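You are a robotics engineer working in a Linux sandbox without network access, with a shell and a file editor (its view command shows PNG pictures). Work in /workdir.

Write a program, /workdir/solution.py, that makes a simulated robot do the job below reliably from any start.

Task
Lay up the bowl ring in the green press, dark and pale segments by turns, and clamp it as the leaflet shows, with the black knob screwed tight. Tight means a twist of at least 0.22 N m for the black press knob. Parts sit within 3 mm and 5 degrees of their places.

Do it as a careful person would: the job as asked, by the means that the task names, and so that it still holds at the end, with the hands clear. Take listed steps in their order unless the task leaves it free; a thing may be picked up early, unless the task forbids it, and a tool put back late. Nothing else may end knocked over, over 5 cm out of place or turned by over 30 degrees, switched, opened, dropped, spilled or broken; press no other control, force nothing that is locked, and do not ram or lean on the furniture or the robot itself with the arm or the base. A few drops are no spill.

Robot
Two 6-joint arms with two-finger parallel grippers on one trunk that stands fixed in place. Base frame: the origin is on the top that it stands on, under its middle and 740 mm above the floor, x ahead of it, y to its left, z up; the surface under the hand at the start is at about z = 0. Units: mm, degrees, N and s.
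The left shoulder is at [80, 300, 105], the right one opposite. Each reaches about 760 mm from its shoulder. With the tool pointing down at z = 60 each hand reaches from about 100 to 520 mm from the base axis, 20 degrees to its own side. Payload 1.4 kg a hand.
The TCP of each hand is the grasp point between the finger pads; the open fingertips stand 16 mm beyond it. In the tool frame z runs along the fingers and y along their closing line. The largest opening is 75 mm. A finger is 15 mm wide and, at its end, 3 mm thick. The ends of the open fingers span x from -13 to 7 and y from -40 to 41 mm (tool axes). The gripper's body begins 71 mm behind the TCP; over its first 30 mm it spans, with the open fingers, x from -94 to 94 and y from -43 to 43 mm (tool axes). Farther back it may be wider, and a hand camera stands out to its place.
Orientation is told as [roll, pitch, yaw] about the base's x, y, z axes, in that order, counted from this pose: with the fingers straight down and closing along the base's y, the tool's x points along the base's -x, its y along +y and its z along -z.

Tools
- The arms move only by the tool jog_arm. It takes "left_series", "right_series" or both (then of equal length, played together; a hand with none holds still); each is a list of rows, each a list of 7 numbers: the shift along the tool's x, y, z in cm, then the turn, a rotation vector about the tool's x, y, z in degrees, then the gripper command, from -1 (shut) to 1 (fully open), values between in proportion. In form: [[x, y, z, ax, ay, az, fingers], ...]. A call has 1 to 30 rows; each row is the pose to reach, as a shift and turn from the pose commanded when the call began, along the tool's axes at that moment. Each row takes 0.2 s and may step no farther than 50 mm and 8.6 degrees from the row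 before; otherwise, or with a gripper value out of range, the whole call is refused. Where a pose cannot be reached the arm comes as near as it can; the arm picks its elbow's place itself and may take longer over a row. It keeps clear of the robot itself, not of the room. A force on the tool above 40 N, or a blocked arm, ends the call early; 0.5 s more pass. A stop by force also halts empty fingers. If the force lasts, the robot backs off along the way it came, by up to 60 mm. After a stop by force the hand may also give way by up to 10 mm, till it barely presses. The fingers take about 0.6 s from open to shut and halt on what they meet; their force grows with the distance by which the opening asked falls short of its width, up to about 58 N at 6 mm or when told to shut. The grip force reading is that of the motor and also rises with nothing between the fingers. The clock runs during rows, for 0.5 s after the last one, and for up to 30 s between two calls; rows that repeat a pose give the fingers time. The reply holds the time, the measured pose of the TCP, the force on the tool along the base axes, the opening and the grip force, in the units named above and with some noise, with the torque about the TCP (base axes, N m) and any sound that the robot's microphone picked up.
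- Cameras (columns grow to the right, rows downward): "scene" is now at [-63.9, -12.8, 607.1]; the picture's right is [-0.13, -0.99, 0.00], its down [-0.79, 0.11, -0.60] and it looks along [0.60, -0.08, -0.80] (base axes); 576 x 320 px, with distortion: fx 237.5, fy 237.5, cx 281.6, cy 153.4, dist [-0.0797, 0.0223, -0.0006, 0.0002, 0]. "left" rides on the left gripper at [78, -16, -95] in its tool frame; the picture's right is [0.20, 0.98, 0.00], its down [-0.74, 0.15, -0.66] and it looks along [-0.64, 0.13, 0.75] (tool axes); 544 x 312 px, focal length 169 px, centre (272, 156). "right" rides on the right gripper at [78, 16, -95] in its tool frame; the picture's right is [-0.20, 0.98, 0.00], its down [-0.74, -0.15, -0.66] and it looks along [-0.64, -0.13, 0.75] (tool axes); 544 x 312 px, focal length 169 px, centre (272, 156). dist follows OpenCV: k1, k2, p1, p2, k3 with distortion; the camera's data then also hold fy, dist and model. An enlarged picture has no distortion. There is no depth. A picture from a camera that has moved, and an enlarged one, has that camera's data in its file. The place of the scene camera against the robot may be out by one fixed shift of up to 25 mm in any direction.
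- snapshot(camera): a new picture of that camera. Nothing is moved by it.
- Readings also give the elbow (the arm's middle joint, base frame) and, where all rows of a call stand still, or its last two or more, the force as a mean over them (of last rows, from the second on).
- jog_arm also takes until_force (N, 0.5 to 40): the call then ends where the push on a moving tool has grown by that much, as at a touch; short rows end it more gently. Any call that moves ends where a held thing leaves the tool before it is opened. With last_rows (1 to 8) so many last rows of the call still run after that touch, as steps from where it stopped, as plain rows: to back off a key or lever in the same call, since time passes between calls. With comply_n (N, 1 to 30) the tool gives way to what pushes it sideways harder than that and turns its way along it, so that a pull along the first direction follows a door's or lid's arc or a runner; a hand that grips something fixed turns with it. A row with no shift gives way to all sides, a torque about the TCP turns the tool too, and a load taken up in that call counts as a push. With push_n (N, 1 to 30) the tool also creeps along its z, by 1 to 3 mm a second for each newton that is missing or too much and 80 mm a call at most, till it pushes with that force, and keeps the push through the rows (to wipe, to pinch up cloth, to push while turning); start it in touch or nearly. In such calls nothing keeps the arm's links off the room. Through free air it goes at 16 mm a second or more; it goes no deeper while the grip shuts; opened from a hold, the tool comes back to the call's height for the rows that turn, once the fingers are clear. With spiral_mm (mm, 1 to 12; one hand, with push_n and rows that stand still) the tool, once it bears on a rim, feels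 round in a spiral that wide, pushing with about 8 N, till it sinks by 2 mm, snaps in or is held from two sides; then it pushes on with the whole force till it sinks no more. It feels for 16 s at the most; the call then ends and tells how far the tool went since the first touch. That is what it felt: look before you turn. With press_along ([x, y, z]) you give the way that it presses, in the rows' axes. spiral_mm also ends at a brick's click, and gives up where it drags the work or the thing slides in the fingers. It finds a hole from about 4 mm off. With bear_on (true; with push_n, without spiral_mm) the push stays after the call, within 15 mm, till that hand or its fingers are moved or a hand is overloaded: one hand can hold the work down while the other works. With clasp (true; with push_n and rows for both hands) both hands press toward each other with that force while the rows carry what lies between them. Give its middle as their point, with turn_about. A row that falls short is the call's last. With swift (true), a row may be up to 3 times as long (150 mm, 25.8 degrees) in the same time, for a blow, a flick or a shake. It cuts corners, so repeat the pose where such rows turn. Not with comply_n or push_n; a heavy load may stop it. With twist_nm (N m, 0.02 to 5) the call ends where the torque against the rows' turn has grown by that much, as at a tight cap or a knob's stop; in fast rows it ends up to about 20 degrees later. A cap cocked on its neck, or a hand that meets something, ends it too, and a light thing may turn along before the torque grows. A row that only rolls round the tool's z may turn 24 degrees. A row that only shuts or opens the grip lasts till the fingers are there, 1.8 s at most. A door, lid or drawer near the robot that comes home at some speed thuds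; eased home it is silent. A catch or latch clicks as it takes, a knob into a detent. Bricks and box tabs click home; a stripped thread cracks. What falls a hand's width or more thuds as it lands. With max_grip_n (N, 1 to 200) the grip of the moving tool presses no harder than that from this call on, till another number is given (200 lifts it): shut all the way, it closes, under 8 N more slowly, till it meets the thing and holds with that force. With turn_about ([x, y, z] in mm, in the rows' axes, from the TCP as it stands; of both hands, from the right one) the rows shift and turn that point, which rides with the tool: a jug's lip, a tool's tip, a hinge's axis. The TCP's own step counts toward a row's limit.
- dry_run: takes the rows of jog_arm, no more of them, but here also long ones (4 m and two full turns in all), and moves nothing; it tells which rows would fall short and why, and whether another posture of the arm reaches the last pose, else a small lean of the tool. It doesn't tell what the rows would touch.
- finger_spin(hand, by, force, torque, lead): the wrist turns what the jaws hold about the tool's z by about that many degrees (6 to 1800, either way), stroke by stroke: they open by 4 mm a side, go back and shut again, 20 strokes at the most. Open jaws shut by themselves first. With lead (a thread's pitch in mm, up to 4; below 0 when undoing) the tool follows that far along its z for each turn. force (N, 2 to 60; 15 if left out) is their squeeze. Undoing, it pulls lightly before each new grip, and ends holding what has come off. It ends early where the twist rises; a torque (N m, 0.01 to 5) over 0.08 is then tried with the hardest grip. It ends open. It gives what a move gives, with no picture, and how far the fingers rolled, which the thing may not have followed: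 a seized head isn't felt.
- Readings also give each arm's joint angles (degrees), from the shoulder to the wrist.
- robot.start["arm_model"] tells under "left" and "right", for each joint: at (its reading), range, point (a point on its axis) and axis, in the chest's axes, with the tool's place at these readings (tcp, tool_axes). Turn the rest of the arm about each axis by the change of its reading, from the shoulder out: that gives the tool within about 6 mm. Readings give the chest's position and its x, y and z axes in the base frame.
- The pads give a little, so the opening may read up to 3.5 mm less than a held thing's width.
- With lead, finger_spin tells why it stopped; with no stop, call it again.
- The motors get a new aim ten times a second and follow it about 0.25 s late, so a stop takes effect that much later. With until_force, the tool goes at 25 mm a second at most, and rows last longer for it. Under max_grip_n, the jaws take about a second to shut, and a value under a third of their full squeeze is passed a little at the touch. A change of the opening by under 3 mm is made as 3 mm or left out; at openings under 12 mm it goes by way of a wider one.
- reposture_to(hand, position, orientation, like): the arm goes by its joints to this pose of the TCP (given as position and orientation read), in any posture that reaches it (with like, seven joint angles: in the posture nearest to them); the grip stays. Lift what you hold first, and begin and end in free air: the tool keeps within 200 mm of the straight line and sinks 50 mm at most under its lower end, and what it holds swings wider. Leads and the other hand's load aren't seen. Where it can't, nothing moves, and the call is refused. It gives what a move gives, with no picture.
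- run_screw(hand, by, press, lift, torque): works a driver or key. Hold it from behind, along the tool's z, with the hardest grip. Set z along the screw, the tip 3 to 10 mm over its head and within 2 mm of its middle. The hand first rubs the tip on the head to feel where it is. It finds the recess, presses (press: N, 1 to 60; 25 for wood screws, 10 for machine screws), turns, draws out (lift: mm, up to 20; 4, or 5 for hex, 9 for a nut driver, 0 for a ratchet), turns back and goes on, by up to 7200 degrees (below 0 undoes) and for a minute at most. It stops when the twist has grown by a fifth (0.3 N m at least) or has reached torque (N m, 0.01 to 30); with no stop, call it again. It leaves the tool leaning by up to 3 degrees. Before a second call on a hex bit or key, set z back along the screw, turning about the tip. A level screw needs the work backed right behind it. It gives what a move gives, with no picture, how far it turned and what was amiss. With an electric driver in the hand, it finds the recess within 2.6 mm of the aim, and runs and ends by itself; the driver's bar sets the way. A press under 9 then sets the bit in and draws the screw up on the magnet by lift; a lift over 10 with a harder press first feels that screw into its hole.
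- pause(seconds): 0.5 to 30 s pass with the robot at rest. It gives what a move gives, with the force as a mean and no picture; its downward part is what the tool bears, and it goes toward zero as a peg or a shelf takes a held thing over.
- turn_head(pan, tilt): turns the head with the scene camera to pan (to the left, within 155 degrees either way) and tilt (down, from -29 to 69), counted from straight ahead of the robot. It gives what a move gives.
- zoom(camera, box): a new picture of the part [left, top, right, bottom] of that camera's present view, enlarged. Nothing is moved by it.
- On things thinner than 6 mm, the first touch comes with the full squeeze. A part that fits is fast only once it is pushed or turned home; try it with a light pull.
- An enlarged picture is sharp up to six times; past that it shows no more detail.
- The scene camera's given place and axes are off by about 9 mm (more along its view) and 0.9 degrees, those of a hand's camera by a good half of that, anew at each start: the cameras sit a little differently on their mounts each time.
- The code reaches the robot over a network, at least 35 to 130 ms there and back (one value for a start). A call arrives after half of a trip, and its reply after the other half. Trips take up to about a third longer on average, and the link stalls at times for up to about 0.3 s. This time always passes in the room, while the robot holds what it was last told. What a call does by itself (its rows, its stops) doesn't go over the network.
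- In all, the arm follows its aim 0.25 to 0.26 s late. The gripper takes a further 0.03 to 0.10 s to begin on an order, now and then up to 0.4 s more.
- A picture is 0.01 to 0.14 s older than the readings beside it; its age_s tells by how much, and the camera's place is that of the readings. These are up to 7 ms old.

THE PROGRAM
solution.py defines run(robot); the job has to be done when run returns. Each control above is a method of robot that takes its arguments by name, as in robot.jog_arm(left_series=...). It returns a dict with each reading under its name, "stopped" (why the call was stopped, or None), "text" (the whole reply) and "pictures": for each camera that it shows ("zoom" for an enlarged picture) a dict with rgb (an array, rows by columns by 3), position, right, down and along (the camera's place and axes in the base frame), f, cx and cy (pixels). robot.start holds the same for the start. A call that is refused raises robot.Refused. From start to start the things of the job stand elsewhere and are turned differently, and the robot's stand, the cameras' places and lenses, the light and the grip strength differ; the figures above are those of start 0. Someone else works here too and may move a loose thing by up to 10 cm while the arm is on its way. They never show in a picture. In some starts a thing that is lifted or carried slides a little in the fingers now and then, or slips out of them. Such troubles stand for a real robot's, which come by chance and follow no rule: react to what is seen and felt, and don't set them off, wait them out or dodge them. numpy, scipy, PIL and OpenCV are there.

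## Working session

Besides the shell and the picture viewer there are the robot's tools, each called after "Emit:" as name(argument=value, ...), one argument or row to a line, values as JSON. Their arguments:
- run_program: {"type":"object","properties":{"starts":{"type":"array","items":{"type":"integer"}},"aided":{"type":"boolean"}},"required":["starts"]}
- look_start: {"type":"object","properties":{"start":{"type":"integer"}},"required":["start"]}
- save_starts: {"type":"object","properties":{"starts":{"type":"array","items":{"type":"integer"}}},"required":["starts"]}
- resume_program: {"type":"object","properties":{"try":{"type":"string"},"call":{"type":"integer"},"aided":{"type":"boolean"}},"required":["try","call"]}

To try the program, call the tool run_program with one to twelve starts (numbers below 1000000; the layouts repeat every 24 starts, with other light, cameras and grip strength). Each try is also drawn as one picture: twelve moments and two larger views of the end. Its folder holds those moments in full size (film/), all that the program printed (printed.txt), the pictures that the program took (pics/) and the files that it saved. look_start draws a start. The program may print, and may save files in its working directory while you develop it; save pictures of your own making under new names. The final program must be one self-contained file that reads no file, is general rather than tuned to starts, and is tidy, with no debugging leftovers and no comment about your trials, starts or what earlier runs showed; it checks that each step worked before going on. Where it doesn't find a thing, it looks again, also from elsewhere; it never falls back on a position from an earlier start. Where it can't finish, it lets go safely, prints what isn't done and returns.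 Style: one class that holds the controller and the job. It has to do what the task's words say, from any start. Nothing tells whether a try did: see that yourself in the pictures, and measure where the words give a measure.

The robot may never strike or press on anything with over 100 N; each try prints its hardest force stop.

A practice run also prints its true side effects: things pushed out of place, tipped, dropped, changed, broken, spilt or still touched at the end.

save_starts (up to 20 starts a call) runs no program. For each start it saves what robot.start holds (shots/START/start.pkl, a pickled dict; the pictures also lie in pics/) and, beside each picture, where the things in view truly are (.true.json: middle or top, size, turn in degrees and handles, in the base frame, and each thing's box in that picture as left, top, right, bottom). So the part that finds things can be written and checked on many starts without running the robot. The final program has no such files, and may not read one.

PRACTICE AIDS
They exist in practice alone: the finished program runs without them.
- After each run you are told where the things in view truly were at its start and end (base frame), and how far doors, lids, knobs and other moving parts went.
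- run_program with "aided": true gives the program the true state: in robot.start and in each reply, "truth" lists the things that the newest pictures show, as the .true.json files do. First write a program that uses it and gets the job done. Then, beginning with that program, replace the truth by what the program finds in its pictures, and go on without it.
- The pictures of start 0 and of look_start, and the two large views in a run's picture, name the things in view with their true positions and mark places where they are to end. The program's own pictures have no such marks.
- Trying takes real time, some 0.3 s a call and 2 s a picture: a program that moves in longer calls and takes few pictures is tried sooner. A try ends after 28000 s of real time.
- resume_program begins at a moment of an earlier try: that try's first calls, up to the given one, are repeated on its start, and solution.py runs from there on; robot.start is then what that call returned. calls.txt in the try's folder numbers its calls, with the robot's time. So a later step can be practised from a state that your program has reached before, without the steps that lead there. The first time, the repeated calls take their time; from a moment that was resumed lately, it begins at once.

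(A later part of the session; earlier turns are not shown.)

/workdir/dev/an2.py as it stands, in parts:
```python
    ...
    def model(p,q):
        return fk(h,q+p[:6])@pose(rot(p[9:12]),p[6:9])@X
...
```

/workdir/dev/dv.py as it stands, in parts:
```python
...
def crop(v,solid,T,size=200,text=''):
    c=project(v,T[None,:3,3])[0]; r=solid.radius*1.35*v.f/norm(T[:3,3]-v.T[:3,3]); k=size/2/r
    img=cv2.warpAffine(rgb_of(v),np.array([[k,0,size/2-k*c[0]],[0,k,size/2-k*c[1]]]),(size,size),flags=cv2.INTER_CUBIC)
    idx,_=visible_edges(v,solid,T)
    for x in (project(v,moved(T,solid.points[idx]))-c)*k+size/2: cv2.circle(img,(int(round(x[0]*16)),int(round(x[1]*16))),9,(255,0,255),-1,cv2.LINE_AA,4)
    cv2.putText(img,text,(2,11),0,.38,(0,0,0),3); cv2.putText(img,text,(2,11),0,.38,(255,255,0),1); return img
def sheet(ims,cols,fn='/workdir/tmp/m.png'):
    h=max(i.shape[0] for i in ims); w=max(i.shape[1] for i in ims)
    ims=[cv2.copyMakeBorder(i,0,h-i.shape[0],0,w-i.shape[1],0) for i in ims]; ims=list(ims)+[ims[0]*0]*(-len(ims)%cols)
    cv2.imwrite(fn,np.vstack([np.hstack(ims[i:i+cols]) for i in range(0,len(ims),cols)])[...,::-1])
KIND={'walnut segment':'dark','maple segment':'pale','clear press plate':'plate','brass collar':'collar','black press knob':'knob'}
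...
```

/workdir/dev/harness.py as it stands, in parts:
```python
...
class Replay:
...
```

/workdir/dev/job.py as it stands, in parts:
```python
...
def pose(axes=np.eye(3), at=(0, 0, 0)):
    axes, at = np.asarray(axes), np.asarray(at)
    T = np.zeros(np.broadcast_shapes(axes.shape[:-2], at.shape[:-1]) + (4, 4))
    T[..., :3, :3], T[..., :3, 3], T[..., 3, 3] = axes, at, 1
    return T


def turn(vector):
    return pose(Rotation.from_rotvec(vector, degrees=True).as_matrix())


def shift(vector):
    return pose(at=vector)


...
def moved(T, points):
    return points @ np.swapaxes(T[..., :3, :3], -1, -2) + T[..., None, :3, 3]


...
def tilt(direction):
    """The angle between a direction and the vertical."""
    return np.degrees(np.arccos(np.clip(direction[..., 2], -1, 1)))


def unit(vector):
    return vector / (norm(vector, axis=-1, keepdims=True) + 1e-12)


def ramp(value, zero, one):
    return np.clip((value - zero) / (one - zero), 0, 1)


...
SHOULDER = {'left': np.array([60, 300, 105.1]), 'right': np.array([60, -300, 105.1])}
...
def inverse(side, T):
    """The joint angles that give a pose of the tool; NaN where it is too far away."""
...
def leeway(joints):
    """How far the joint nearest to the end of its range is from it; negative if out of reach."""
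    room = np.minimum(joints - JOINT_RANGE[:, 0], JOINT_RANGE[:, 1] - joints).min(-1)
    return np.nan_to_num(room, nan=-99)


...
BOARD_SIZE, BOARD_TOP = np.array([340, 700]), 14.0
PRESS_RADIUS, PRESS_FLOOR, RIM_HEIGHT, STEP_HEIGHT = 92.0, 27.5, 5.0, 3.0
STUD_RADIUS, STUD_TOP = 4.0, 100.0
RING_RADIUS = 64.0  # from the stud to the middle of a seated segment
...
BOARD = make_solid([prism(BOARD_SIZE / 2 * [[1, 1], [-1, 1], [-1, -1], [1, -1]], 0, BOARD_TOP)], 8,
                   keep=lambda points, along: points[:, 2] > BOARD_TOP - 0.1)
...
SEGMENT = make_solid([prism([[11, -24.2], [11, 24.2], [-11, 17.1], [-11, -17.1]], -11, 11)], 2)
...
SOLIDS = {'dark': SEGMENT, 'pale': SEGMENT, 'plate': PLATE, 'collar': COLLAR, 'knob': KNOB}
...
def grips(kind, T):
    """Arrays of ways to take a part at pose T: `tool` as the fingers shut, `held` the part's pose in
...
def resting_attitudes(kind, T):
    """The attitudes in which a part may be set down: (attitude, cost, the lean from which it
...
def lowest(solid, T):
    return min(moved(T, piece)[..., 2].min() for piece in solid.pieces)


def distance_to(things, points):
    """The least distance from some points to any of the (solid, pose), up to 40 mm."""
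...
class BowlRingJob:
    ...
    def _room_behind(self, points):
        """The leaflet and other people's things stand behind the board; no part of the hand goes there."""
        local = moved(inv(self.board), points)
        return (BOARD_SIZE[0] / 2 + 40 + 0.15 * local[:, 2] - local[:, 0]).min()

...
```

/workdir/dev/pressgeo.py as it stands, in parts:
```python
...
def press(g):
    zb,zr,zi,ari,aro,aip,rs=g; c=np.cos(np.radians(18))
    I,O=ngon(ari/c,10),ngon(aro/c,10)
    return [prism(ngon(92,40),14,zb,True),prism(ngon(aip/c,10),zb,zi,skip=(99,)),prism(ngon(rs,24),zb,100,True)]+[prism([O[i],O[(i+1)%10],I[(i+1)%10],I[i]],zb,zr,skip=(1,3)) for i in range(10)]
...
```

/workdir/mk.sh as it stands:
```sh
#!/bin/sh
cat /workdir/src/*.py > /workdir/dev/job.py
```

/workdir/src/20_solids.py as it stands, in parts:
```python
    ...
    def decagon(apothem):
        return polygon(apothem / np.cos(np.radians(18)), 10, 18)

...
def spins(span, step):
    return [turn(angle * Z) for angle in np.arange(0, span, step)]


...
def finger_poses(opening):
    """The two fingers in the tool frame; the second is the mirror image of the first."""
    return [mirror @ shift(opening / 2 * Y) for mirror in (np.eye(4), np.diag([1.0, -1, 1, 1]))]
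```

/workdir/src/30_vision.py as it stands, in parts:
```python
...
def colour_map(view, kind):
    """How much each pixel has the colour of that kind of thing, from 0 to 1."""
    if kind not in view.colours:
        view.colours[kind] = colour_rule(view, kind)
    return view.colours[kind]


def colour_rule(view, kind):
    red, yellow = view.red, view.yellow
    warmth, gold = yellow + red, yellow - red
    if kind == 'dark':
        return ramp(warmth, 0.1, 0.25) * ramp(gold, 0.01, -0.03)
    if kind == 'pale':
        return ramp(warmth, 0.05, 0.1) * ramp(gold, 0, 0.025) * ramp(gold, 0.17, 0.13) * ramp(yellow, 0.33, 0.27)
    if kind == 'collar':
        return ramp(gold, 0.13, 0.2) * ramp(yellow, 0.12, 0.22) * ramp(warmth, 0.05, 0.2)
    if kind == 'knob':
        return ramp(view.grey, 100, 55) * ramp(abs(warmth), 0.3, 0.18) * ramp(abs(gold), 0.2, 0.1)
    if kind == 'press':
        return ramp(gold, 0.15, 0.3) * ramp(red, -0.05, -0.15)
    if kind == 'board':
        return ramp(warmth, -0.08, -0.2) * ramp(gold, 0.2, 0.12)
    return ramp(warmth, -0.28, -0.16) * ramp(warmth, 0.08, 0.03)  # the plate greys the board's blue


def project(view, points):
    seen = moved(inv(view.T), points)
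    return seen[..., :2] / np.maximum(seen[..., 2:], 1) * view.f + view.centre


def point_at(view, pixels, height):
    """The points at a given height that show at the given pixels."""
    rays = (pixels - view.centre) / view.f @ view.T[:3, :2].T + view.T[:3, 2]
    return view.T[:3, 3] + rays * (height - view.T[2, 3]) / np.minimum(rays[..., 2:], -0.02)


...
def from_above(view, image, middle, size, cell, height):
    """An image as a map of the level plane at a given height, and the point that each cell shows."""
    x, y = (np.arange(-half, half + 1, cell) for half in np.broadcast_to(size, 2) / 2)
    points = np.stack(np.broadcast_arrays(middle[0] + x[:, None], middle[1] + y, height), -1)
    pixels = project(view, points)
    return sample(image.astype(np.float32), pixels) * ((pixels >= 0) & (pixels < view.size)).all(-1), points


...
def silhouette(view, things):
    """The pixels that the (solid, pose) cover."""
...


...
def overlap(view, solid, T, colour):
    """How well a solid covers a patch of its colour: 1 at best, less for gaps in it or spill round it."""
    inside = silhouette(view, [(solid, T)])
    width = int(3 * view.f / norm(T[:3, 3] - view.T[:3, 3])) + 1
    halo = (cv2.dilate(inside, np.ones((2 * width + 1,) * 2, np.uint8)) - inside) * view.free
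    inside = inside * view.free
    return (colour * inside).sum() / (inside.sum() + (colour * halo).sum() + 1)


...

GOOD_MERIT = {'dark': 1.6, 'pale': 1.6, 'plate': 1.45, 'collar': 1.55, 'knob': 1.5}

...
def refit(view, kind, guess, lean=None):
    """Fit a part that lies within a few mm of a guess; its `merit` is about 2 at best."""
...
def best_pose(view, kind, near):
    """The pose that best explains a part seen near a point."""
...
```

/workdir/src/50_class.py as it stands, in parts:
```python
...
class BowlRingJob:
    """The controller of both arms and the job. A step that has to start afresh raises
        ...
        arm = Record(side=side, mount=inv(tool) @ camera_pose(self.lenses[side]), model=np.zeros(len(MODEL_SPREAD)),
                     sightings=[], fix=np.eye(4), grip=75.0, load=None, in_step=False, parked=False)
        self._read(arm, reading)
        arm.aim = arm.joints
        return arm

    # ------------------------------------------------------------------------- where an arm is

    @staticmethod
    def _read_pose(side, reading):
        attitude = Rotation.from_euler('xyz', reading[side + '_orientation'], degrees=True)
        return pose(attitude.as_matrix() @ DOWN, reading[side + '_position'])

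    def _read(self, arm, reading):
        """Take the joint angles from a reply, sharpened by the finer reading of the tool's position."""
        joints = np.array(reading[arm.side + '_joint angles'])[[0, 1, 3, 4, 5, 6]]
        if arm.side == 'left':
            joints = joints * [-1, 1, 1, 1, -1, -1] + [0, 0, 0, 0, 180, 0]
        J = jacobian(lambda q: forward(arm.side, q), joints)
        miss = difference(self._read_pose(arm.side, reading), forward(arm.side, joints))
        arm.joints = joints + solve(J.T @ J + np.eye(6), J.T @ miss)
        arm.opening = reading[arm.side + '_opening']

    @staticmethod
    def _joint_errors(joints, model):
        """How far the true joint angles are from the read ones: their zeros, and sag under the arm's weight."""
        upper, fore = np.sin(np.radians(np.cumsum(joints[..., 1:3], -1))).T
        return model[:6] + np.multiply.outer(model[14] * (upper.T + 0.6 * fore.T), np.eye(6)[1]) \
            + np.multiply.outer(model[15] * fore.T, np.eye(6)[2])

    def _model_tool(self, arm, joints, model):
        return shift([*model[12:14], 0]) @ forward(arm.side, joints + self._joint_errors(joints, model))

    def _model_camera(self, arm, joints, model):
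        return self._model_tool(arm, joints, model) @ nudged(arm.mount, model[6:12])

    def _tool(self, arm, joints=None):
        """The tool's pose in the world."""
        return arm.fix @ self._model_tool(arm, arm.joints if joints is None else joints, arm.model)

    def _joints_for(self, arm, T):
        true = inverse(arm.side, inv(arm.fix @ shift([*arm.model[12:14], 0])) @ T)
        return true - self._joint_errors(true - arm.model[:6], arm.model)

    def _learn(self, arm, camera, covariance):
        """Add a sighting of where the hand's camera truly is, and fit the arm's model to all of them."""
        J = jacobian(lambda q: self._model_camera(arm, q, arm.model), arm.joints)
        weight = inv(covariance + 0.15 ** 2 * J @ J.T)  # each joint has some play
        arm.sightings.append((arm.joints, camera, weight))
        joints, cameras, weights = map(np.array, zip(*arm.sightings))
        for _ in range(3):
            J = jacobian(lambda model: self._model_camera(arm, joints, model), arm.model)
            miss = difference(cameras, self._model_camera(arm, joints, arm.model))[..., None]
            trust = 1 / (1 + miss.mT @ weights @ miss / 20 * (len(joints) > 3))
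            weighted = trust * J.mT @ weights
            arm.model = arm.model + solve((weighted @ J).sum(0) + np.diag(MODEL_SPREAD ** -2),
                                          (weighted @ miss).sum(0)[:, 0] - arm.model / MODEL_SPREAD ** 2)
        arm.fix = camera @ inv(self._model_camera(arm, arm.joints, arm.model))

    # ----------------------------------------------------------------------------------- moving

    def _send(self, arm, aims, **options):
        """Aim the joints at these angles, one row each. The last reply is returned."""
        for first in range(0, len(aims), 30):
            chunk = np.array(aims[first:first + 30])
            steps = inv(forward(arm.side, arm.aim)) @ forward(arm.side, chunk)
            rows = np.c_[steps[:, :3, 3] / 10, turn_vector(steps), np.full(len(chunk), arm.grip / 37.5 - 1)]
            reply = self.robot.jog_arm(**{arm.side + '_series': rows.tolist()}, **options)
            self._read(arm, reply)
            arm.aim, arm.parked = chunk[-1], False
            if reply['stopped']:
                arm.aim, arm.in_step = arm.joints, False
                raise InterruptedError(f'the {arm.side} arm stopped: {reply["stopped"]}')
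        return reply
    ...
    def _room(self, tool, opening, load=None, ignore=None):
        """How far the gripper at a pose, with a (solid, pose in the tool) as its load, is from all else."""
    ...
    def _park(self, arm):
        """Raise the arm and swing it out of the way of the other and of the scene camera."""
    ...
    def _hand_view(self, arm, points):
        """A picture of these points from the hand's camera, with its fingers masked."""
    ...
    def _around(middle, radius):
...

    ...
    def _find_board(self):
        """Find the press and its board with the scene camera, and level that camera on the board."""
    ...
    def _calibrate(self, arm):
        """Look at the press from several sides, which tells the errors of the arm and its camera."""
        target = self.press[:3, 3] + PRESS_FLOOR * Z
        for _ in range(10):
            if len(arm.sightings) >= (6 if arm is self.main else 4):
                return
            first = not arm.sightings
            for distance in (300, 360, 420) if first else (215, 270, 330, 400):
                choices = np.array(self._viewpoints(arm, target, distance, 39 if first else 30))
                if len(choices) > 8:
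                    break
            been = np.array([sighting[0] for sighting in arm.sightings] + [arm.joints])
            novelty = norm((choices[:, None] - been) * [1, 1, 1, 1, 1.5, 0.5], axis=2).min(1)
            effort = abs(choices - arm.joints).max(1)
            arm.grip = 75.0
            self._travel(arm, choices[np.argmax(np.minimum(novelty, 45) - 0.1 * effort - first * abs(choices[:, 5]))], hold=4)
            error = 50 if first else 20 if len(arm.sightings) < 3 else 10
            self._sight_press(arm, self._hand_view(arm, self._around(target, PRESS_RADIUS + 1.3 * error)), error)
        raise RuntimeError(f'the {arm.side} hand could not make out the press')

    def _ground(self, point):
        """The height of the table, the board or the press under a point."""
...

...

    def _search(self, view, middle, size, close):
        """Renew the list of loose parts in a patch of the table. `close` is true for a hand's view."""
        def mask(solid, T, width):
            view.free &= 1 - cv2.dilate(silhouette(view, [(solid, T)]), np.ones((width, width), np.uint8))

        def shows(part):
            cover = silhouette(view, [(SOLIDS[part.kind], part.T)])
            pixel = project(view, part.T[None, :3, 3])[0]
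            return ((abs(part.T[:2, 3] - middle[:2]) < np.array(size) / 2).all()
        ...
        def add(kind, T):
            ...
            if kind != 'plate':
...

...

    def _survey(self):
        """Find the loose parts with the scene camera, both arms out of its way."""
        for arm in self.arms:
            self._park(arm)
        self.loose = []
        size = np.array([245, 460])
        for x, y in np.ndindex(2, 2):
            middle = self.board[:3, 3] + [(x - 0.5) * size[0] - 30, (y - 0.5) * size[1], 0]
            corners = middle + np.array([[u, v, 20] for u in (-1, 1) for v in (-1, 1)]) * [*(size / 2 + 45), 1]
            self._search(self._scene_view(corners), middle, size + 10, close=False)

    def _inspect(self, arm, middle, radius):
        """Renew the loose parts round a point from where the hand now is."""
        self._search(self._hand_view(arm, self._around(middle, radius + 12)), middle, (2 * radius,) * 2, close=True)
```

Emit:
run_program(
  starts=[0,2,8,10],
  aided=true,
)

```text
start 0: the program crashed; ended at 15 s after 17 calls; force stops 0; side effects: none; picture: runs/009_start0/film.png
truly, at the start (base frame, mm): walnut segment middle [280.0, 80.0, 25.0], turned -90.0 degrees; maple segment middle [280.0, 5.0, 25.0], turned 90.0 degrees; walnut segment middle [257.0, -66.0, 25.0], turned 91.0 degrees; maple segment middle [346.0, 123.0, 25.0], turned -38.0 degrees; walnut segment middle [372.0, 26.0, 25.0], turned -4.0 degrees; maple segment middle [346.0, -70.0, 25.0], turned -90.0 degrees; walnut segment middle [520.0, 87.0, 25.0], turned -1.0 degrees; maple segment middle [275.0, -370.0, 25.0], turned -82.0 degrees; maple segment middle [247.0, -512.0, 25.0], turned -140.0 degrees; clear press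 plate middle [460.0, -420.0, 33.0], turned -90.0 degrees; brass collar middle [515.0, -111.0, 19.0], turned 126.0 degrees; black press knob middle [400.0, -565.0, 25.0], turned -176.0 degrees; ring press middle [370.0, -220.0, 57.0], turned -90.0 degrees; bowl ring board middle [400.0, -220.0, 11.0], turned -90.0 degrees; truck chassis middle [410.0, 550.0, 149.0], turned 92.0 degrees; truck chassis middle [410.0, 550.0, 167.0], turned 91.0 degrees
truly, at the end (base frame, mm): walnut segment middle [280.0, 80.0, 25.0], turned -90.0 degrees; maple segment middle [280.0, 5.0, 25.0], turned 90.0 degrees; walnut segment middle [257.0, -66.0, 25.0], turned 91.0 degrees; maple segment middle [346.0, 123.0, 25.0], turned -38.0 degrees; walnut segment middle [372.0, 26.0, 25.0], turned -4.0 degrees; maple segment middle [346.0, -70.0, 25.0], turned -90.0 degrees; walnut segment middle [520.0, 87.0, 25.0], turned -1.0 degrees; maple segment middle [275.0, -370.0, 25.0], turned -82.0 degrees; walnut segment middle [242.0, -435.0, 25.0], turned -166.0 degrees; clear press plate middle [460.0, -420.0, 33.0], turned -90.0 degrees; brass collar middle [515.0, -111.0, 19.0], turned 126.0 degrees; black press knob middle [400.0, -565.0, 25.0], turned -176.0 degrees; truck chassis middle [410.0, 550.0, 185.0], turned 92.0 degrees; truck chassis middle [410.0, 550.0, 167.0], turned 91.0 degrees; truck chassis middle [410.0, 550.0, 149.0], turned 92.0 degrees; truck chassis middle [495.0, 550.0, 185.0], turned 93.0 degrees
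board [ 399.2 -209.5] -0.42 press [-30.1  -0.8] -0.26 11.6
codadadadadadadadadaknpapapapapl 11.6
Traceback (most recent call last):
  File "solution.py", line 12, in run
    for a in j.arms: j._calibrate(a); print(a.side,a.model,R.t)
                     ~~~~~~~~~~~~^^^
  File "/workdir/dev/job.py", line 920, in _calibrate
    novelty = norm((choices[:, None] - been) * [1, 1, 1, 1, 1.5, 0.5], axis=2).min(1)
              ~~~~^^^^^^^^^^^^^^^^^^^^^^^^^^^^^^^^^^^^^^^^^^^^^^^^^^^^^^^^^^^^
numpy.exceptions.AxisError: axis 2 is out of bounds for array of dimension 2

start 2: the program crashed; ended at 15 s after 17 calls; force stops 0; side effects: none; picture: runs/009_start2/film.png
truly, at the start (base frame, mm): walnut segment middle [302.0, 459.0, 25.0], turned 179.0 degrees; maple segment middle [268.0, 412.0, 19.0], turned -159.0 degrees; walnut segment middle [251.0, 306.0, 11.0], turned -70.0 degrees; maple segment middle [389.0, 493.0, 20.0], turned 44.0 degrees; walnut segment middle [396.0, 355.0, 25.0], turned -96.0 degrees; maple segment middle [392.0, 266.0, 25.0], turned 147.0 degrees; walnut segment middle [528.0, 474.0, 25.0], turned -135.0 degrees; maple segment middle [268.0, 75.0, 21.0], turned 162.0 degrees; walnut segment middle [261.0, -90.0, 11.0], turned 97.0 degrees; maple segment middle [295.0, -169.0, 25.0], turned -82.0 degrees; clear press plate middle [510.0, -70.0, 33.0], turned -90.0 degrees; brass collar middle [633.0, 55.0, 13.0], turned 91.0 degrees; black press knob middle [376.0, -198.0, 25.0], turned -125.0 degrees; wheel tray middle [230.0, 920.0, 163.0], turned 89.0 degrees; truck chassis middle [460.0, 900.0, 149.0], turned 92.0 degrees; truck chassis middle [460.0, 900.0, 167.0], turned 91.0 degrees
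truly, at the end (base frame, mm): walnut segment middle [302.0, 459.0, 25.0], turned 179.0 degrees; maple segment middle [268.0, 412.0, 19.0], turned -159.0 degrees; walnut segment middle [251.0, 306.0, 11.0], turned -70.0 degrees; maple segment middle [389.0, 493.0, 20.0], turned 44.0 degrees; walnut segment middle [396.0, 355.0, 25.0], turned -96.0 degrees; maple segment middle [392.0, 266.0, 25.0], turned 147.0 degrees; walnut segment middle [528.0, 474.0, 25.0], turned -135.0 degrees; maple segment middle [268.0, 75.0, 21.0], turned 162.0 degrees; walnut segment middle [261.0, -90.0, 11.0], turned 97.0 degrees; maple segment middle [295.0, -169.0, 25.0], turned -82.0 degrees; clear press plate middle [510.0, -70.0, 33.0], turned -90.0 degrees; brass collar middle [633.0, 55.0, 13.0], turned 91.0 degrees; black press knob middle [376.0, -198.0, 25.0], turned -125.0 degrees; wheel tray middle [230.0, 920.0, 163.0], turned 89.0 degrees; truck chassis middle [460.0, 900.0, 185.0], turned 92.0 degrees; truck chassis middle [460.0, 900.0, 167.0], turned 91.0 degrees
board [440.1 108.8] -0.07 press [-29.7   0.4] -0.09 11.7
codadadadadadadadaknpapapapapapl 11.7
Traceback (most recent call last):
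  File "solution.py", line 12, in run
    for a in j.arms: j._calibrate(a); print(a.side,a.model,R.t)
                     ~~~~~~~~~~~~^^^
  File "/workdir/dev/job.py", line 920, in _calibrate
    novelty = norm((choices[:, None] - been) * [1, 1, 1, 1, 1.5, 0.5], axis=2).min(1)
              ~~~~^^^^^^^^^^^^^^^^^^^^^^^^^^^^^^^^^^^^^^^^^^^^^^^^^^^^^^^^^^^^
numpy.exceptions.AxisError: axis 2 is out of bounds for array of dimension 2

start 8: the program crashed; ended at 16 s after 17 calls; force stops 0; side effects: none; picture: runs/009_start8/film.png
truly, at the start (base frame, mm): walnut segment middle [255.0, 448.0, 11.0], turned -72.0 degrees; maple segment middle [326.0, 344.0, 25.0], turned 0.0 degrees; walnut segment middle [251.0, 308.0, 11.0], turned -19.0 degrees; maple segment middle [396.0, 430.0, 25.0], turned 82.0 degrees; walnut segment middle [439.0, 351.0, 25.0], turned -29.0 degrees; maple segment middle [383.0, 323.0, 25.0], turned -94.0 degrees; walnut segment middle [470.0, 468.0, 25.0], turned -16.0 degrees; maple segment middle [248.0, -83.0, 11.0], turned 109.0 degrees; walnut segment middle [325.0, -95.0, 25.0], turned 82.0 degrees; maple segment middle [325.0, -170.0, 25.0], turned -96.0 degrees; clear press plate middle [510.0, -70.0, 33.0], turned -90.0 degrees; brass collar middle [560.0, 333.0, 19.0], turned 174.0 degrees; black press knob middle [439.0, -231.0, 18.0], turned -116.0 degrees; ring press middle [420.0, 130.0, 57.0], turned -90.0 degrees; bowl ring board middle [450.0, 130.0, 11.0], turned -90.0 degrees; orange t-shirt middle [800.0, -298.0, 43.0], its own corners (two of the hem, then the upper outer ends) [[694.0, -276.0, 8.0], [915.0, -247.0, 17.0], [860.0, -302.0, 7.0], [767.0, -302.0, 7.0]], the middle of its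 top edge [896.0, -326.0, 8.0], 17% lying open
truly, at the end (base frame, mm): walnut segment middle [255.0, 448.0, 11.0], turned -72.0 degrees; maple segment middle [326.0, 344.0, 25.0], turned 0.0 degrees; walnut segment middle [251.0, 308.0, 11.0], turned -19.0 degrees; maple segment middle [396.0, 430.0, 25.0], turned 82.0 degrees; walnut segment middle [439.0, 351.0, 25.0], turned -29.0 degrees; maple segment middle [383.0, 323.0, 25.0], turned -94.0 degrees; walnut segment middle [470.0, 468.0, 25.0], turned -16.0 degrees; maple segment middle [248.0, -83.0, 11.0], turned 109.0 degrees; walnut segment middle [325.0, -95.0, 25.0], turned 82.0 degrees; maple segment middle [325.0, -170.0, 25.0], turned -96.0 degrees; clear press plate middle [510.0, -70.0, 33.0], turned -90.0 degrees; brass collar middle [560.0, 333.0, 19.0], turned 174.0 degrees; black press knob middle [439.0, -231.0, 18.0], turned -116.0 degrees; wheel tray middle [230.0, 920.0, 163.0], turned 89.0 degrees; truck chassis middle [460.0, 900.0, 185.0], turned 92.0 degrees; truck chassis middle [460.0, 900.0, 167.0], turned 91.0 degrees
board [431.8 141.7] 0.49 press [-29.6   0.1] 0.6 11.8
codadadadadadadadaknpapapapapapl 11.8
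Traceback (most recent call last):
  File "solution.py", line 12, in run
    for a in j.arms: j._calibrate(a); print(a.side,a.model,R.t)
                     ~~~~~~~~~~~~^^^
  File "/workdir/dev/job.py", line 920, in _calibrate
    novelty = norm((choices[:, None] - been) * [1, 1, 1, 1, 1.5, 0.5], axis=2).min(1)
              ~~~~^^^^^^^^^^^^^^^^^^^^^^^^^^^^^^^^^^^^^^^^^^^^^^^^^^^^^^^^^^^^
numpy.exceptions.AxisError: axis 2 is out of bounds for array of dimension 2

start 10: the program crashed; ended at 16 s after 17 calls; force stops 0; side effects: none; picture: runs/009_start10/film.png
truly, at the start (base frame, mm): walnut segment middle [305.0, 456.0, 25.0], turned 32.0 degrees; maple segment middle [282.0, 367.0, 25.0], turned -61.0 degrees; walnut segment middle [245.0, 299.0, 11.0], turned 75.0 degrees; maple segment middle [396.0, 430.0, 25.0], turned 82.0 degrees; walnut segment middle [396.0, 355.0, 25.0], turned -96.0 degrees; maple segment middle [377.0, 283.0, 25.0], turned 99.0 degrees; walnut segment middle [480.0, 455.0, 25.0], turned -138.0 degrees; maple segment middle [287.0, -30.0, 25.0], turned 68.0 degrees; walnut segment middle [339.0, -94.0, 25.0], turned 110.0 degrees; maple segment middle [319.0, -200.0, 25.0], turned -85.0 degrees; clear press plate middle [510.0, -70.0, 33.0], turned -90.0 degrees; brass collar middle [627.0, 123.0, 13.0], turned 26.0 degrees; black press knob middle [447.0, -241.0, 20.0], turned -175.0 degrees; ring press middle [420.0, 130.0, 57.0], turned -90.0 degrees; bowl ring board middle [450.0, 130.0, 11.0], turned -90.0 degrees; bowl ring leaflet middle [768.0, 129.0, 133.0], turned -94.0 degrees
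truly, at the end (base frame, mm): walnut segment middle [305.0, 456.0, 25.0], turned 32.0 degrees; maple segment middle [282.0, 367.0, 25.0], turned -61.0 degrees; walnut segment middle [245.0, 299.0, 11.0], turned 75.0 degrees; maple segment middle [396.0, 430.0, 25.0], turned 82.0 degrees; walnut segment middle [396.0, 355.0, 25.0], turned -96.0 degrees; maple segment middle [377.0, 283.0, 25.0], turned 99.0 degrees; walnut segment middle [480.0, 455.0, 25.0], turned -138.0 degrees; maple segment middle [287.0, -30.0, 25.0], turned 68.0 degrees; walnut segment middle [339.0, -94.0, 25.0], turned 110.0 degrees; maple segment middle [319.0, -200.0, 25.0], turned -85.0 degrees; clear press plate middle [510.0, -70.0, 33.0], turned -90.0 degrees; brass collar middle [627.0, 123.0, 13.0], turned 26.0 degrees; black press knob middle [447.0, -241.0, 20.0], turned -175.0 degrees; wheel tray middle [230.0, 920.0, 163.0], turned 89.0 degrees; truck chassis middle [460.0, 900.0, 185.0], turned 92.0 degrees
board [452.7 137.8] 0.21 press [-29.3  -0.1] 0.27 11.9
codadadadadadadadadaknpapapapapapl 11.9
Traceback (most recent call last):
  File "solution.py", line 12, in run
    for a in j.arms: j._calibrate(a); print(a.side,a.model,R.t)
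                     ~~~~~~~~~~~~^^^
  File "/workdir/dev/job.py", line 920, in _calibrate
    novelty = norm((choices[:, None] - been) * [1, 1, 1, 1, 1.5, 0.5], axis=2).min(1)
              ~~~~^^^^^^^^^^^^^^^^^^^^^^^^^^^^^^^^^^^^^^^^^^^^^^^^^^^^^^^^^^^^
numpy.exceptions.AxisError: axis 2 is out of bounds for array of dimension 2
```

```bash
cd /workdir; sed -i 's/39 if first else 30/35 if first else 25/' src/50_class.py; ./mk.sh; cd dev; cat > t6.py <<'E'
from dv import *; from harness import *
ims=[]
for run in sys.argv[1:]:
    R=Replay(run); j=J.BowlRingJob(R); log=[]; bp=J.best_pose
    def spy(v,k,n):
        f=bp(v,k,n); log.append((k,f,v)); return f
    J.best_pose=spy; t0=time.time()
    for a in j.arms: j._park(a)
    j._find_board(); j._survey(); J.best_pose=bp
    print(run,round(time.time()-t0,1),len(log),' '.join(f'{k[:2]}{f.merit:.2f}' for k,f,v in log))
    log.sort(key=lambda e:e[1].merit)
    ims+=[crop(v,SOLIDS[k],f.T,130,f'{k[:2]} {f.overlap:.2f} {f.support:.2f} {tilt(f.T[:3,2]):.0f}') for k,f,v in log[:12]]
sheet(ims,12)
E
OMP_NUM_THREADS=1 python3 t6.py 009_start0 009_start2 009_start8 009_start10
```

```text
009_start0 4.2 17 da1.90 pa1.88 kn1.36 pl1.35 da1.96 da1.88 da1.83 pa1.93 pa1.81 pa1.89 co1.36 da1.69 da1.62 da1.90 da1.89 da1.62 da1.68
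009_start2 3.7 16 da1.91 pa1.84 pa1.79 kn1.53 pl1.25 da1.88 da1.93 da1.82 pa1.86 pa1.83 pa1.81 co1.66 da1.62 da1.49 da1.84 da1.36
009_start8 5.0 20 da1.92 pa1.94 pa1.94 kn1.48 pl1.33 da1.90 da1.88 da1.81 pa1.96 pa1.95 pa1.93 pa1.09 co1.37 kn1.51 da1.70 da1.92 da1.61 da1.90 da1.28 da1.74
009_start10 4.7 19 da1.85 pa1.80 pa1.82 kn1.55 pl1.33 da1.87 da1.95 da1.83 pa1.84 pa1.90 pa1.89 pl1.30 co1.71 kn1.59 da1.66 da1.53 da1.91 da1.72 da1.33
```

View /workdir/tmp/m.png

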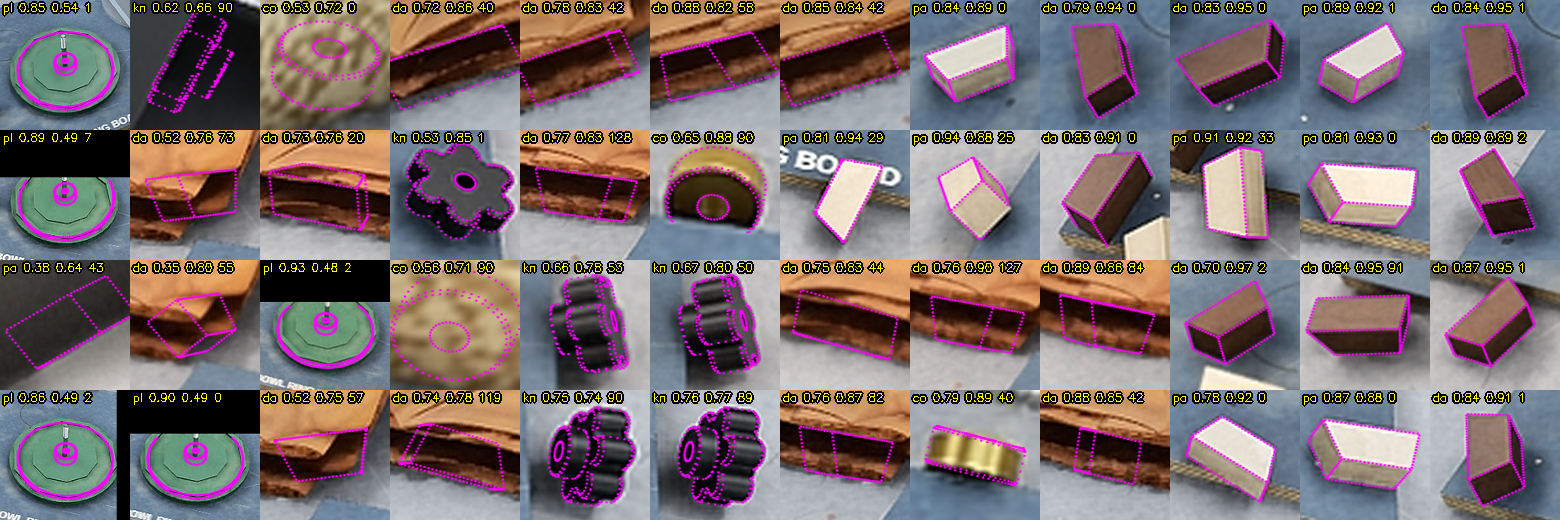

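```bash
cd /workdir; python3 - <<'E'
s=open('src/30_vision.py').read()
s=s.replace("return ramp(warmth, 0.1, 0.25) * ramp(gold, 0.01, -0.03)","return ramp(warmth, 0.1, 0.25) * ramp(warmth, 1.1, 0.9) * ramp(gold, 0.01, -0.03)")
s=s.replace("ramp(warmth, 0.08, 0.03)  # the plate greys","ramp(warmth, 0.08, 0.03) * ramp(gold, 0.15, 0.1)  # it greys")
s=s.replace("(inside.sum() + (colour * halo).sum() + 1)","(inside.sum() + 2 * (colour * halo).sum() + 1)")
s=s.replace("GOOD_MERIT = {'dark': 1.6, 'pale': 1.6, 'plate': 1.45, 'collar': 1.55, 'knob': 1.5}","GOOD_MERIT = {'dark': 1.7, 'pale': 1.65, 'plate': 1.45, 'collar': 1.55, 'knob': 1.45}")
open('src/30_vision.py','w').write(s)
s=open('src/50_class.py').read()
a=s.index("    def _search("); b=s.index("    def _survey(")
s=s[:a]+'''    @staticmethod
    def _cover(view, part, width):
        """Leave the pixels of a known part, and some round them, out of the search."""
        if part.kind != 'plate':
            outline = silhouette(view, [(SOLIDS[part.kind], part.T)])
            view.free &= 1 - cv2.dilate(outline, np.ones((width, width), np.uint8))

    @staticmethod
    def _shows(view, part):
        """Whether a part should be well in view, if it is where it is thought to be."""
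        outline = silhouette(view, [(SOLIDS[part.kind], part.T)])
        pixel = project(view, part.T[None, :3, 3])[0]
        return (abs(pixel - view.size / 2) < view.size * 0.4).all() and view.free[outline > 0].mean() > 0.7

    def _spots(self, view, kind, middle, size):
        """Yield the points at which a picture has patches of a kind's colour that nothing explains yet."""
        blur, least = {'plate': (30, 0.7), 'collar': (5, 0.55)}.get(kind, (7, 0.55))
        _, points = from_above(view, view.grey, middle, np.add(size, 4 * blur), 2, 24)
        local = moved(inv(self.board), points)[..., :2]
        allowed = (abs(points - middle)[..., :2] < np.array(size) / 2).all(-1) & (local[..., 0] < BOARD_SIZE[0] / 2 + 35)
        if kind == 'plate':
            allowed &= (abs(local) < BOARD_SIZE / 2 - 20).all(-1)
        for _ in range(8):
            cover = from_above(view, colour_map(view, kind) * view.free, middle, np.add(size, 4 * blur), 2, 24)[0]
            cover = cv2.GaussianBlur(cover, (0, 0), blur / 2) * allowed
            if cover.max() < least:
                return
            peak = points.reshape(-1, 3)[cover.argmax()]
            spot = points[(cover > 0.93 * cover.max()) & (norm(points - peak, axis=2) < 3 * blur)].mean(0)
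            allowed &= norm(points - spot, axis=2) > 3 * blur
            height = self._ground(spot) + {'plate': 18, 'collar': 6}.get(kind, 12)
            yield point_at(view, project(view, spot[None]), height)[0]

    def _search(self, view, middle, size, kinds, close):
        """Renew the list of loose parts in a patch of the table. `close` is true for a hand's view."""
        def note(kind, fit):
            self.loose = [part for part in self.loose if part.kind != kind or norm(part.T[:3, 3] - fit.T[:3, 3]) > 16]
            self.loose.append(Record(kind=kind, T=fit.T, merit=fit.merit, seen=close))
            self._cover(view, self.loose[-1], 3)

        view.blockers += [(BOARD, self.board @ shift(-Z))]
        due = [part for part in self.loose if part.kind in kinds and self._shows(view, part)
               and (abs(part.T[:2, 3] - middle[:2]) < np.array(size) / 2).all()]
        self.loose = [part for part in self.loose if not any(part is other for other in due)]
        for part in self.placed + self.loose:
            self._cover(view, part, 7)
        for part in due:
            if part.seen or SOLIDS[part.kind] is SEGMENT:
                fit = refit(view, part.kind, part.T)
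                if fit.merit > GOOD_MERIT[part.kind] + 0.1:
                    note(part.kind, fit)
        for kind in filter(self._missing, kinds):
            for spot in self._spots(view, kind, middle, size):
                fit = best_pose(view, kind, spot)
                if fit.merit > GOOD_MERIT[kind] - (0.15 if close else 0.25):
                    note(kind, fit)

'''+s[b:]
s=s.replace("middle, size + 10, close=False)","middle, size + 10, SOLIDS, close=False)")
s=s[:s.index("    def _inspect(")]+'''    def _inspect(self, arm, middle, radius, kind):
        """Renew the loose parts round a point from where the hand now is."""
        kinds = [other for other in SOLIDS if other != 'plate' or kind == 'plate']
        self._search(self._hand_view(arm, self._around(middle, radius + 15)), middle, (2 * radius,) * 2, kinds, close=True)

'''
open('src/50_class.py','w').write(s)
E
cat > src/60_plan.py <<'E'
    # --------------------------------------------------------------------------------- planning

    @staticmethod
    def _strain(joints):
        """A cost for postures near the end of a joint's range; infinite beyond it."""
        room = leeway(joints)
        return np.where(room > 0.5, (np.maximum(0, 7 - room) / 4) ** 2, np.inf)

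    def _pick_check(self, part, ways):
        """A function that tells for a grip's number how wide to open, and what its tightness costs."""
        known = {}

        def check(i):
            if i not in known:
                known[i] = None, np.inf
                for gap, cost in ((18, 0), (10, 1.5)):
                    room = min(self._room(ways.tool[i] @ shift(-back * Z), ways.width[i] + gap) for back in (0, 12))
                    if room > 1:
                        known[i] = ways.width[i] + gap, cost + max(0, 3 - room) / 2
                        break
            return known[i]

        return check

    @staticmethod
    def _cheapest(costs, extra_cost):
        """The index and cost of the best choice, where a further cost is dear to work out."""
        best = None, np.inf
        for flat in np.argsort(costs, axis=None)[:400]:
            index = np.unravel_index(flat, costs.shape)
            if not costs[index] < best[1] - 0.2:
                break
            cost = costs[index] + extra_cost(*index)
            best = (index, cost) if cost < best[1] else best
        return best

    def _tools_at(self, kind, place, held):
        """The tool's poses that have a held part at its place: one for each way the part fits there."""
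        ways = [np.eye(4), turn(180 * X)] if SOLIDS[kind] is SEGMENT else spins(360, 15)
        tools = np.array([place @ way @ inv(held) for way in ways])
        if kind == 'collar':
            tools = np.where(tools[..., 2:3, 2:3] > 0, place @ turn(180 * X) @ inv(place) @ tools, tools)
        return tools

    def _place_costs(self, arm, kind, tools):
        """What it costs to reach the tool's poses at a place, and the way there from above."""
        rise = 12 if SOLIDS[kind] is SEGMENT else STUD_TOP + 12 - self._stack_height()
        costs = sum(self._strain(self._joints_for(arm, shift(up * Z) @ tools)) for up in (0, rise))
        return costs + (tilt(-tools[..., :3, 2]) / (8 if kind == 'knob' else 25)) ** 2

    def _plan_direct(self, arm, part, places):
        """The best grip in which an arm can take a part straight to one of the places, or None."""
        ways = grips(part.kind, part.T)
        pick_joints = self._joints_for(arm, ways.tool)
        pick_costs = ways.cost + self._strain(pick_joints)
        use = np.flatnonzero(ways.final & np.isfinite(pick_costs))
        if not len(use):
            return None
        tools = np.array([self._tools_at(part.kind, place, ways.held[use]) for place in places])
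        wrist = np.nan_to_num(self._joints_for(arm, tools)[..., 5] - pick_joints[use, 5])
        here = abs(pick_joints[use, 5] - arm.joints[5]) * (not arm.parked)
        costs = pick_costs[use] + self._place_costs(arm, part.kind, tools) + (abs(wrist) + here) / 250
        check = self._pick_check(part, ways)

        def tightness(place, way, i):
            cost = check(use[i])[1]
            room = self._room(tools[place, way, i], ways.width[use[i]] + 6, ignore=part) if cost < np.inf else 0
            return cost + (max(0, 3 - room) if room > 1 else np.inf)

        index, cost = self._cheapest(costs, tightness)
        if index is None:
            return None
        i = use[index[2]]
        return Record(arm=arm, part=part, tool=ways.tool[i], held=ways.held[i], width=ways.width[i],
                      opening=check(i)[0], place=places[index[0]], rest=None, cost=cost)

    def _free_spots(self, part):
        """Some well spread points on the board where a part can be set down, handy for the main arm."""
        radius = SOLIDS[part.kind].radius
        x, y = (np.arange(-half, half, 15) for half in BOARD_SIZE / 2 - radius - 12)
        points = moved(self.board, np.stack(np.broadcast_arrays(x[:, None], y, BOARD_TOP), -1).reshape(-1, 3))
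        others = [(other.T, SOLIDS[other.kind].radius) for other in self.loose if other is not part]
        gap = np.min([norm(points[:, :2] - T[:2, 3], axis=1) - size - radius
                      for T, size in others + [(self.press, PRESS_RADIUS)]], 0)
        reach = norm(points[:, :2] - SHOULDER[self.main.side][:2], axis=1)
        costs = (np.maximum(0, 40 - gap) / 15) ** 2 + (np.maximum(0, abs(reach - 320) - 90) / 40) ** 2 \
            + norm(points - part.T[:3, 3], axis=1) / 400 + np.where(gap < 4, np.inf, 0)
        spots = []
        while len(spots) < 8 and costs.min() < np.inf:
            spots.append((points[costs.argmin()], costs.min()))
            costs[norm(points - spots[-1][0], axis=1) < 50] = np.inf
        return spots

    def _rest_tools(self, arm, part, held):
        """For each way of holding a part, the poses of the tool that set it down on free spots, with
        their costs and the poses in which the part then comes to rest: arrays by grip and choice."""
        solid, spots = SOLIDS[part.kind], self._free_spots(part)
        attitudes, bonus, limits = map(np.array, zip(*resting_attitudes(part.kind, part.T)))
        tools = attitudes[:, None] @ inv(held)
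        slant = tilt(-tools[..., :3, 2])
        lean = np.clip((slant - 20) * 0.7, 0, limits[:, None])  # the part falls the rest of the way
        costs = bonus[:, None] + 1.5 * (lean / (limits[:, None] + 1)) ** 2 + ((slant - lean) / 30) ** 2
        best = np.where(slant - lean < 42, costs, np.inf).argmin(0), np.arange(len(held))
        costs = np.where(slant - lean < 42, costs, np.inf)[best]
        leaning = turn(lean[best][:, None] * unit(np.cross(Z, tools[best][:, :3, 2]))) @ attitudes[best[0]]
        stand, final = (shift(np.outer([-lowest(solid, T) for T in poses], Z)) @ poses
                        for poses in (leaning, attitudes[best[0]]))
        bases = np.array([shift(spot) @ spin for spot, _ in spots for spin in spins(360, 15)]).reshape(-1, 4, 4)
        tools, final = bases @ (stand @ inv(held))[:, None], bases @ final[:, None]
        costs = costs[:, None] + np.repeat([cost for _, cost in spots], 24) + self._strain(self._joints_for(arm, tools))
        if solid is SEGMENT:  # lying across the main arm's reach, it can be taken either way round
            costs += 4 * (final[..., :2, 1] * unit(final[..., :2, 3] - SHOULDER[self.main.side][:2])).sum(-1) ** 2
        return tools, costs, final

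    def _plan_transfer(self, arm, part):
        """The best way for an arm to set a part down upright and handy, or nearer to that, or None."""
        ways = grips(part.kind, part.T)
        pick_joints = self._joints_for(arm, ways.tool)
        pick_costs = ways.cost + self._strain(pick_joints)
        check = self._pick_check(part, ways)
        use = np.array([i for i in np.argsort(pick_costs)[:300] if pick_costs[i] < np.inf and check(i)[0]], int)
        if not len(use):
            return None
        tools, costs, final = self._rest_tools(arm, part, ways.held[use])
        wrist = np.nan_to_num(self._joints_for(arm, tools)[..., 5] - pick_joints[use, 5:])
        costs += (pick_costs[use] + [check(i)[1] for i in use])[:, None] + abs(wrist) / 250
        costs[costs > np.sort(costs)[:, 7:8]] = np.inf

        def tightness(i, choice):
            room = self._room(tools[i, choice], ways.width[use[i]] + 14, ignore=part)
            return max(0, 4 - room) / 2 if room > 1 else np.inf

        index, cost = self._cheapest(costs, tightness)
        if index is None:
            return None
        i = use[index[0]]
        return Record(arm=arm, part=part, tool=ways.tool[i], held=ways.held[i], width=ways.width[i],
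                      opening=check(i)[0], place=None, rest=(tools[index], final[index]), cost=cost + 30)

    def _plan(self, parts, places):
        """What to do next: take one of the parts to a place or, if none can go there yet, rearrange one."""
        plans = [plan for part in parts if (plan := self._plan_direct(self.main, part, places))]
        if not plans or min(plan.cost for plan in plans) > 12:
            for part in parts:
                for arm in self.arms:
                    if plan := self._plan_transfer(arm, part):
                        plan.cost += 1.5 * (arm is not self.main) + 0.5 * arm.parked
                        plans.append(plan)
        return min(plans, key=lambda plan: plan.cost, default=None)

    def _stack_height(self):
        """The top of what lies in the press."""
        return PRESS_FLOOR + 22 + sum({'plate': 24, 'collar': 10}.get(part.kind, 0) for part in self.placed)

    def _places(self, kind):
        """The free places for a kind of part. Dark segments take every other side of the decagon."""
        if SOLIDS[kind] is not SEGMENT:
            return [self.press @ shift((self._stack_height() - lowest(SOLIDS[kind], np.eye(4))) * Z)]
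        places = [self.press @ turn(36 * side * Z) @ shift([RING_RADIUS, 0, PRESS_FLOOR + 11])
                  for side in range(kind == 'pale', 10, 2)]
        return [place for place in places if all(norm(place[:3, 3] - part.T[:3, 3]) > 15 for part in self.placed)]

E
./mk.sh; cd dev; cat > t7.py <<'E'
# planner feasibility on all layouts, from surveys of the saved starts' truth (approximate attitudes)
from dv import *
import json,glob
def world(s):
    st=pickle.load(open(f'/workdir/shots/{s}/start.pkl','rb')); j=J.BowlRingJob(Record(start=st)); th={}
    for f in glob.glob(f'/workdir/shots/{s}/pics/*.true.json'):
        for t in json.load(open(f))['things']: th[t['name'],tuple(t['centre'])]=t
    c=[t['centre'] for t in th.values() if 'plate' in t['name']]; p=[t['centre'] for t in th.values() if t['name']=='ring press']
    c=np.array(c[0])-[90,-200,0] if c else np.array(p[0]); c[2]=0
    j.press=shift(c); j.board=shift(c+[30,0,0]); j.main=min(j.arms,key=lambda a:norm(SHOULDER[a.side][:2]-c[:2]))
    for t in th.values():
        if t['name'] not in KIND: continue
        k=KIND[t['name']]; loc=np.array(t['centre'])-j.board[:3,3]; out=np.sign(loc[0])*X if abs(loc[0])-170>abs(loc[1])-350 else np.sign(loc[1])*Y
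        R=turn((t['yaw']+90)*Z); tl=t['tilt']
        if k in('dark','pale') and tl>50: R=R@turn(90*(1 if t['centre'][0]%2 else -1)*Y); tl=abs(tl-90)
        T=shift(t['centre'])@turn(tl*np.cross(Z,out))@R
        j.loose.append(Record(kind=k,T=T,seen=True,merit=2))
    for a in j.arms: a.parked=True; a.model[:6]=np.random.default_rng(s+seed).normal(0,1.8,6)*(seed>0)
    return j
seed=int(sys.argv[1])
for s in map(int,sys.argv[2:]) if sys.argv[2:] else range(24):
    j=world(s); out=[]; t0=time.time()
    for kind in('dark','pale','plate','collar','knob'):
        for it in range(14):
            parts=[p for p in j.loose if p.kind==kind]
            if not parts: break
            p=j._plan(parts,j._places(kind))
            if not p: out.append(f'!{kind}{[q.T[:3,3].round().tolist() for q in parts]}'); break
            tl=tilt(-p.tool[:3,2])
            if p.rest: out.append(f'{p.arm.side[0].upper()}{tl:.0f}>{tilt(-p.rest[0][:3,2]):.0f}'+('?' if p.cost>48 else '')); p.part.T=p.rest[1]
            else: out.append(kind[0]+(f'{tl:.0f}' if tl>5 else '')+(f'({p.cost:.0f})' if p.cost>4 else '')); j.loose=[q for q in j.loose if q is not p.part]; j.placed.append(Record(kind=kind,T=p.place))
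    print(s,' '.join(out),f'{time.time()-t0:.0f}s',flush=True)
E
OMP_NUM_THREADS=1 python3 t7.py 0 0 1 2 3 4 5 6 7 8 9 10 11 > ../tmp/a.txt 2>&1 & OMP_NUM_THREADS=1 python3 t7.py 0 12 13 14 15 16 17 18 19 20 21 22 23 2>&1 | tail -20; wait; cat ../tmp/a.txt | tail -20
```

```text
12 d d19 d14 R0>0? L28>33 d p p p p10 R0>0? R25>36 p p c k 5s
13 d d14 d30(5) R32>32 d R0>0? R35>31 d p p p p p p c k 4s
14 d d d7 d7 d17 p p p p p12 p28 c7 k31(20) 2s
15 d d d7 d L21>39 d p p p R15>12 p L28>33 p p28 c32 k31(20) 4s
16 d d d19 d20 L28>33 d p p p p24 R32>6 p p28 c14 k11 2s
17 d d d d d p p p23 p11 L35>31 p p28 c14 k31(20) 2s
18 d d d d L0>0 d p p p p25 L39>29 p p28 c21 k11 2s
19 d d d7 d26(7) R28>33 d p p p p p14 p c14 k 1s
20 d d d d d25 p p p19 p R28>33 p p c21 k 2s
21 d d d L11>12 d p p p p7 p p c21 k 1s
22 d d d14 d25 p p p p p11(6) p28 c14 R7>8 k 2s
23 d d d7 d d18 p p p p17 R25>6 p p28 c11 k32(17) 3s
0 d d d d30(7) p p p p p10 p c k 1s
1 d d d d14 p p p p p7 p c k 1s
2 d d d11 d10 L39>29 d11(4) p p21 p26 p18 p37 p28 !collar[[633.0, 55.0, 13.0]] R0>0 k 4s
3 d d d d12 d22(8) p p p p p10 p c14 k 1s
4 d d d d d31(10) p p p p p11 p c14 k 1s
5 d d7 d d31 L21>39 d p p p p L35>31 p p28 c20(6) R0>0 k 4s
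6 d d d d d11 p p p23 L32>32 p L21>39 p p28 c R0>0 k 5s
7 d d d7 d10 d26 p p p p R21>20 p p c18 k 2s
8 d d d7 d L39>29 d p p p L21>20 p L28>33 p p28 c R18>24 k 5s
9 d d d14 d23 R28>22 d p p p11 R39>29 p p c k 2s
10 d d d7 d L21>39 d p p p p p25 p28 !collar[[627.0, 123.0, 13.0]] R39>29 k 3s
11 d d d d21 R42>28 d p p p p11 R23>39 p p c11 k 3s
```

```bash
cd /workdir/dev; cat > t8.py <<'E'
import sys; sys.argv=['',0,'99'][:2]+['2']
src=open('t7.py').read().split('seed=int')[0]; seed=0; exec(src)
for s in(2,10):
    j=world(s); p=[p for p in j.loose if p.kind=='collar'][0]; print(p.T)
    j.loose=[p]; w=grips('collar',p.T); a=j.arms[0]; q=j._joints_for(a,w.tool); ok=np.flatnonzero(leeway(q)>0); print(len(w.tool),len(ok))
    res=[]
    for i in ok:
        hand=[(FINGER,w.tool[i]@f) for f in finger_poses(w.width[i]+10)]; F=np.vstack([moved(T,s.points) for s,T in hand]); B=moved(w.tool[i],BODY.points)
        r=[F[:,2].min(),distance_to([(BOARD,j.board)],F),distance_to([(BOARD,j.board)],B),j._room_behind(np.vstack([F,B])),distance_to([(COLLAR,p.T)],F),distance_to([(PRESS,j.press)],np.vstack([F,B]))]
        res.append([min(r),w.width[i],tilt(-w.tool[i,:3,2]),w.cost[i],*q[i],*r])
    res=np.array(res); print(res[np.argsort(-res[:,0])[:6]].round(0))
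for pitch in (0,10,20,30,35,40,45):
    print(pitch,[max(r for r in range(300,800,2) if leeway(inverse('left',shift([60+r,300,12])@turn(-pitch*Y)@turn(y*Z)@pose(DOWN)@shift(-16*Z)))>0) for y in(0,45,90,112)])
E
python3 t8.py
```

```text
[[ -0.     0.     1.   633.  ]
 [ -0.02  -1.     0.    55.  ]
 [  1.    -0.02   0.    13.  ]
 [  0.     0.     0.     1.  ]]
4000 207
[[   1.   26.   35.    2.  -21.   66.   31.   49.   91.  -26.    2.    1.   16.    4.    5.    1.]
 [   0.   26.   37.    8.  -24.   63.   37.   43.   83.  -10.    6.    0.   11.    9.    5.    1.]
 [   0.   26.   37.    8.  -24.   64.   36.   44.   84.  -10.    3.    0.    8.    7.    5.    0.]
 [  -0.   26.   38.    3.  -25.   63.   38.   43.   77.  -29.    1.   -0.    4.   14.    6.    1.]
 [  -0.   10.   21.    7.  -20.   71.   20.   68.   90. -111.    9.   -0.   40.   18.    2.   40.]
 [  -0.   10.   22.    7.  -19.   65.   32.   60.   93. -111.    9.   -0.   40.   18.    2.   40.]]
[[ -0.28  -0.57   0.78 627.  ]
 [  0.9   -0.44   0.   123.  ]
 [  0.34   0.7    0.63  13.  ]
 [  0.     0.     0.     1.  ]]
5000 546
[[ -1.  26.  31.   8. -17.  59.  43.  47.  86. -17.   5.  -1.  22.   9.   5.   4.]
 [ -1.  26.  31.   8. -21.  70.  21.  62.  75. -16.   5.  -1.  22.   9.   5.   4.]
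 [ -1.  26.  32.   1. -19.  61.  38.  51.  80. -16.   7.  -1.  24.  12.   5.   5.]
 [ -1.  26.  31.   3. -18.  61.  39.  49.  86. -13.   3.  -1.  21.   5.   6.   3.]
 [ -1.  26.  28.   7. -17.  67.  26.  59.  87. -18.   5.  -1.  29.   3.   5.  11.]
 [ -1.  26.  30.   3. -16.  63.  35.  53.  92. -14.   4.  -1.  26.  -1.   5.   8.]]
0 [460, 472, 502, 518]
10 [508, 520, 552, 570]
20 [554, 568, 598, 616]
30 [602, 614, 644, 662]
35 [626, 638, 666, 682]
40 [648, 660, 686, 702]
45 [670, 680, 706, 720]
```

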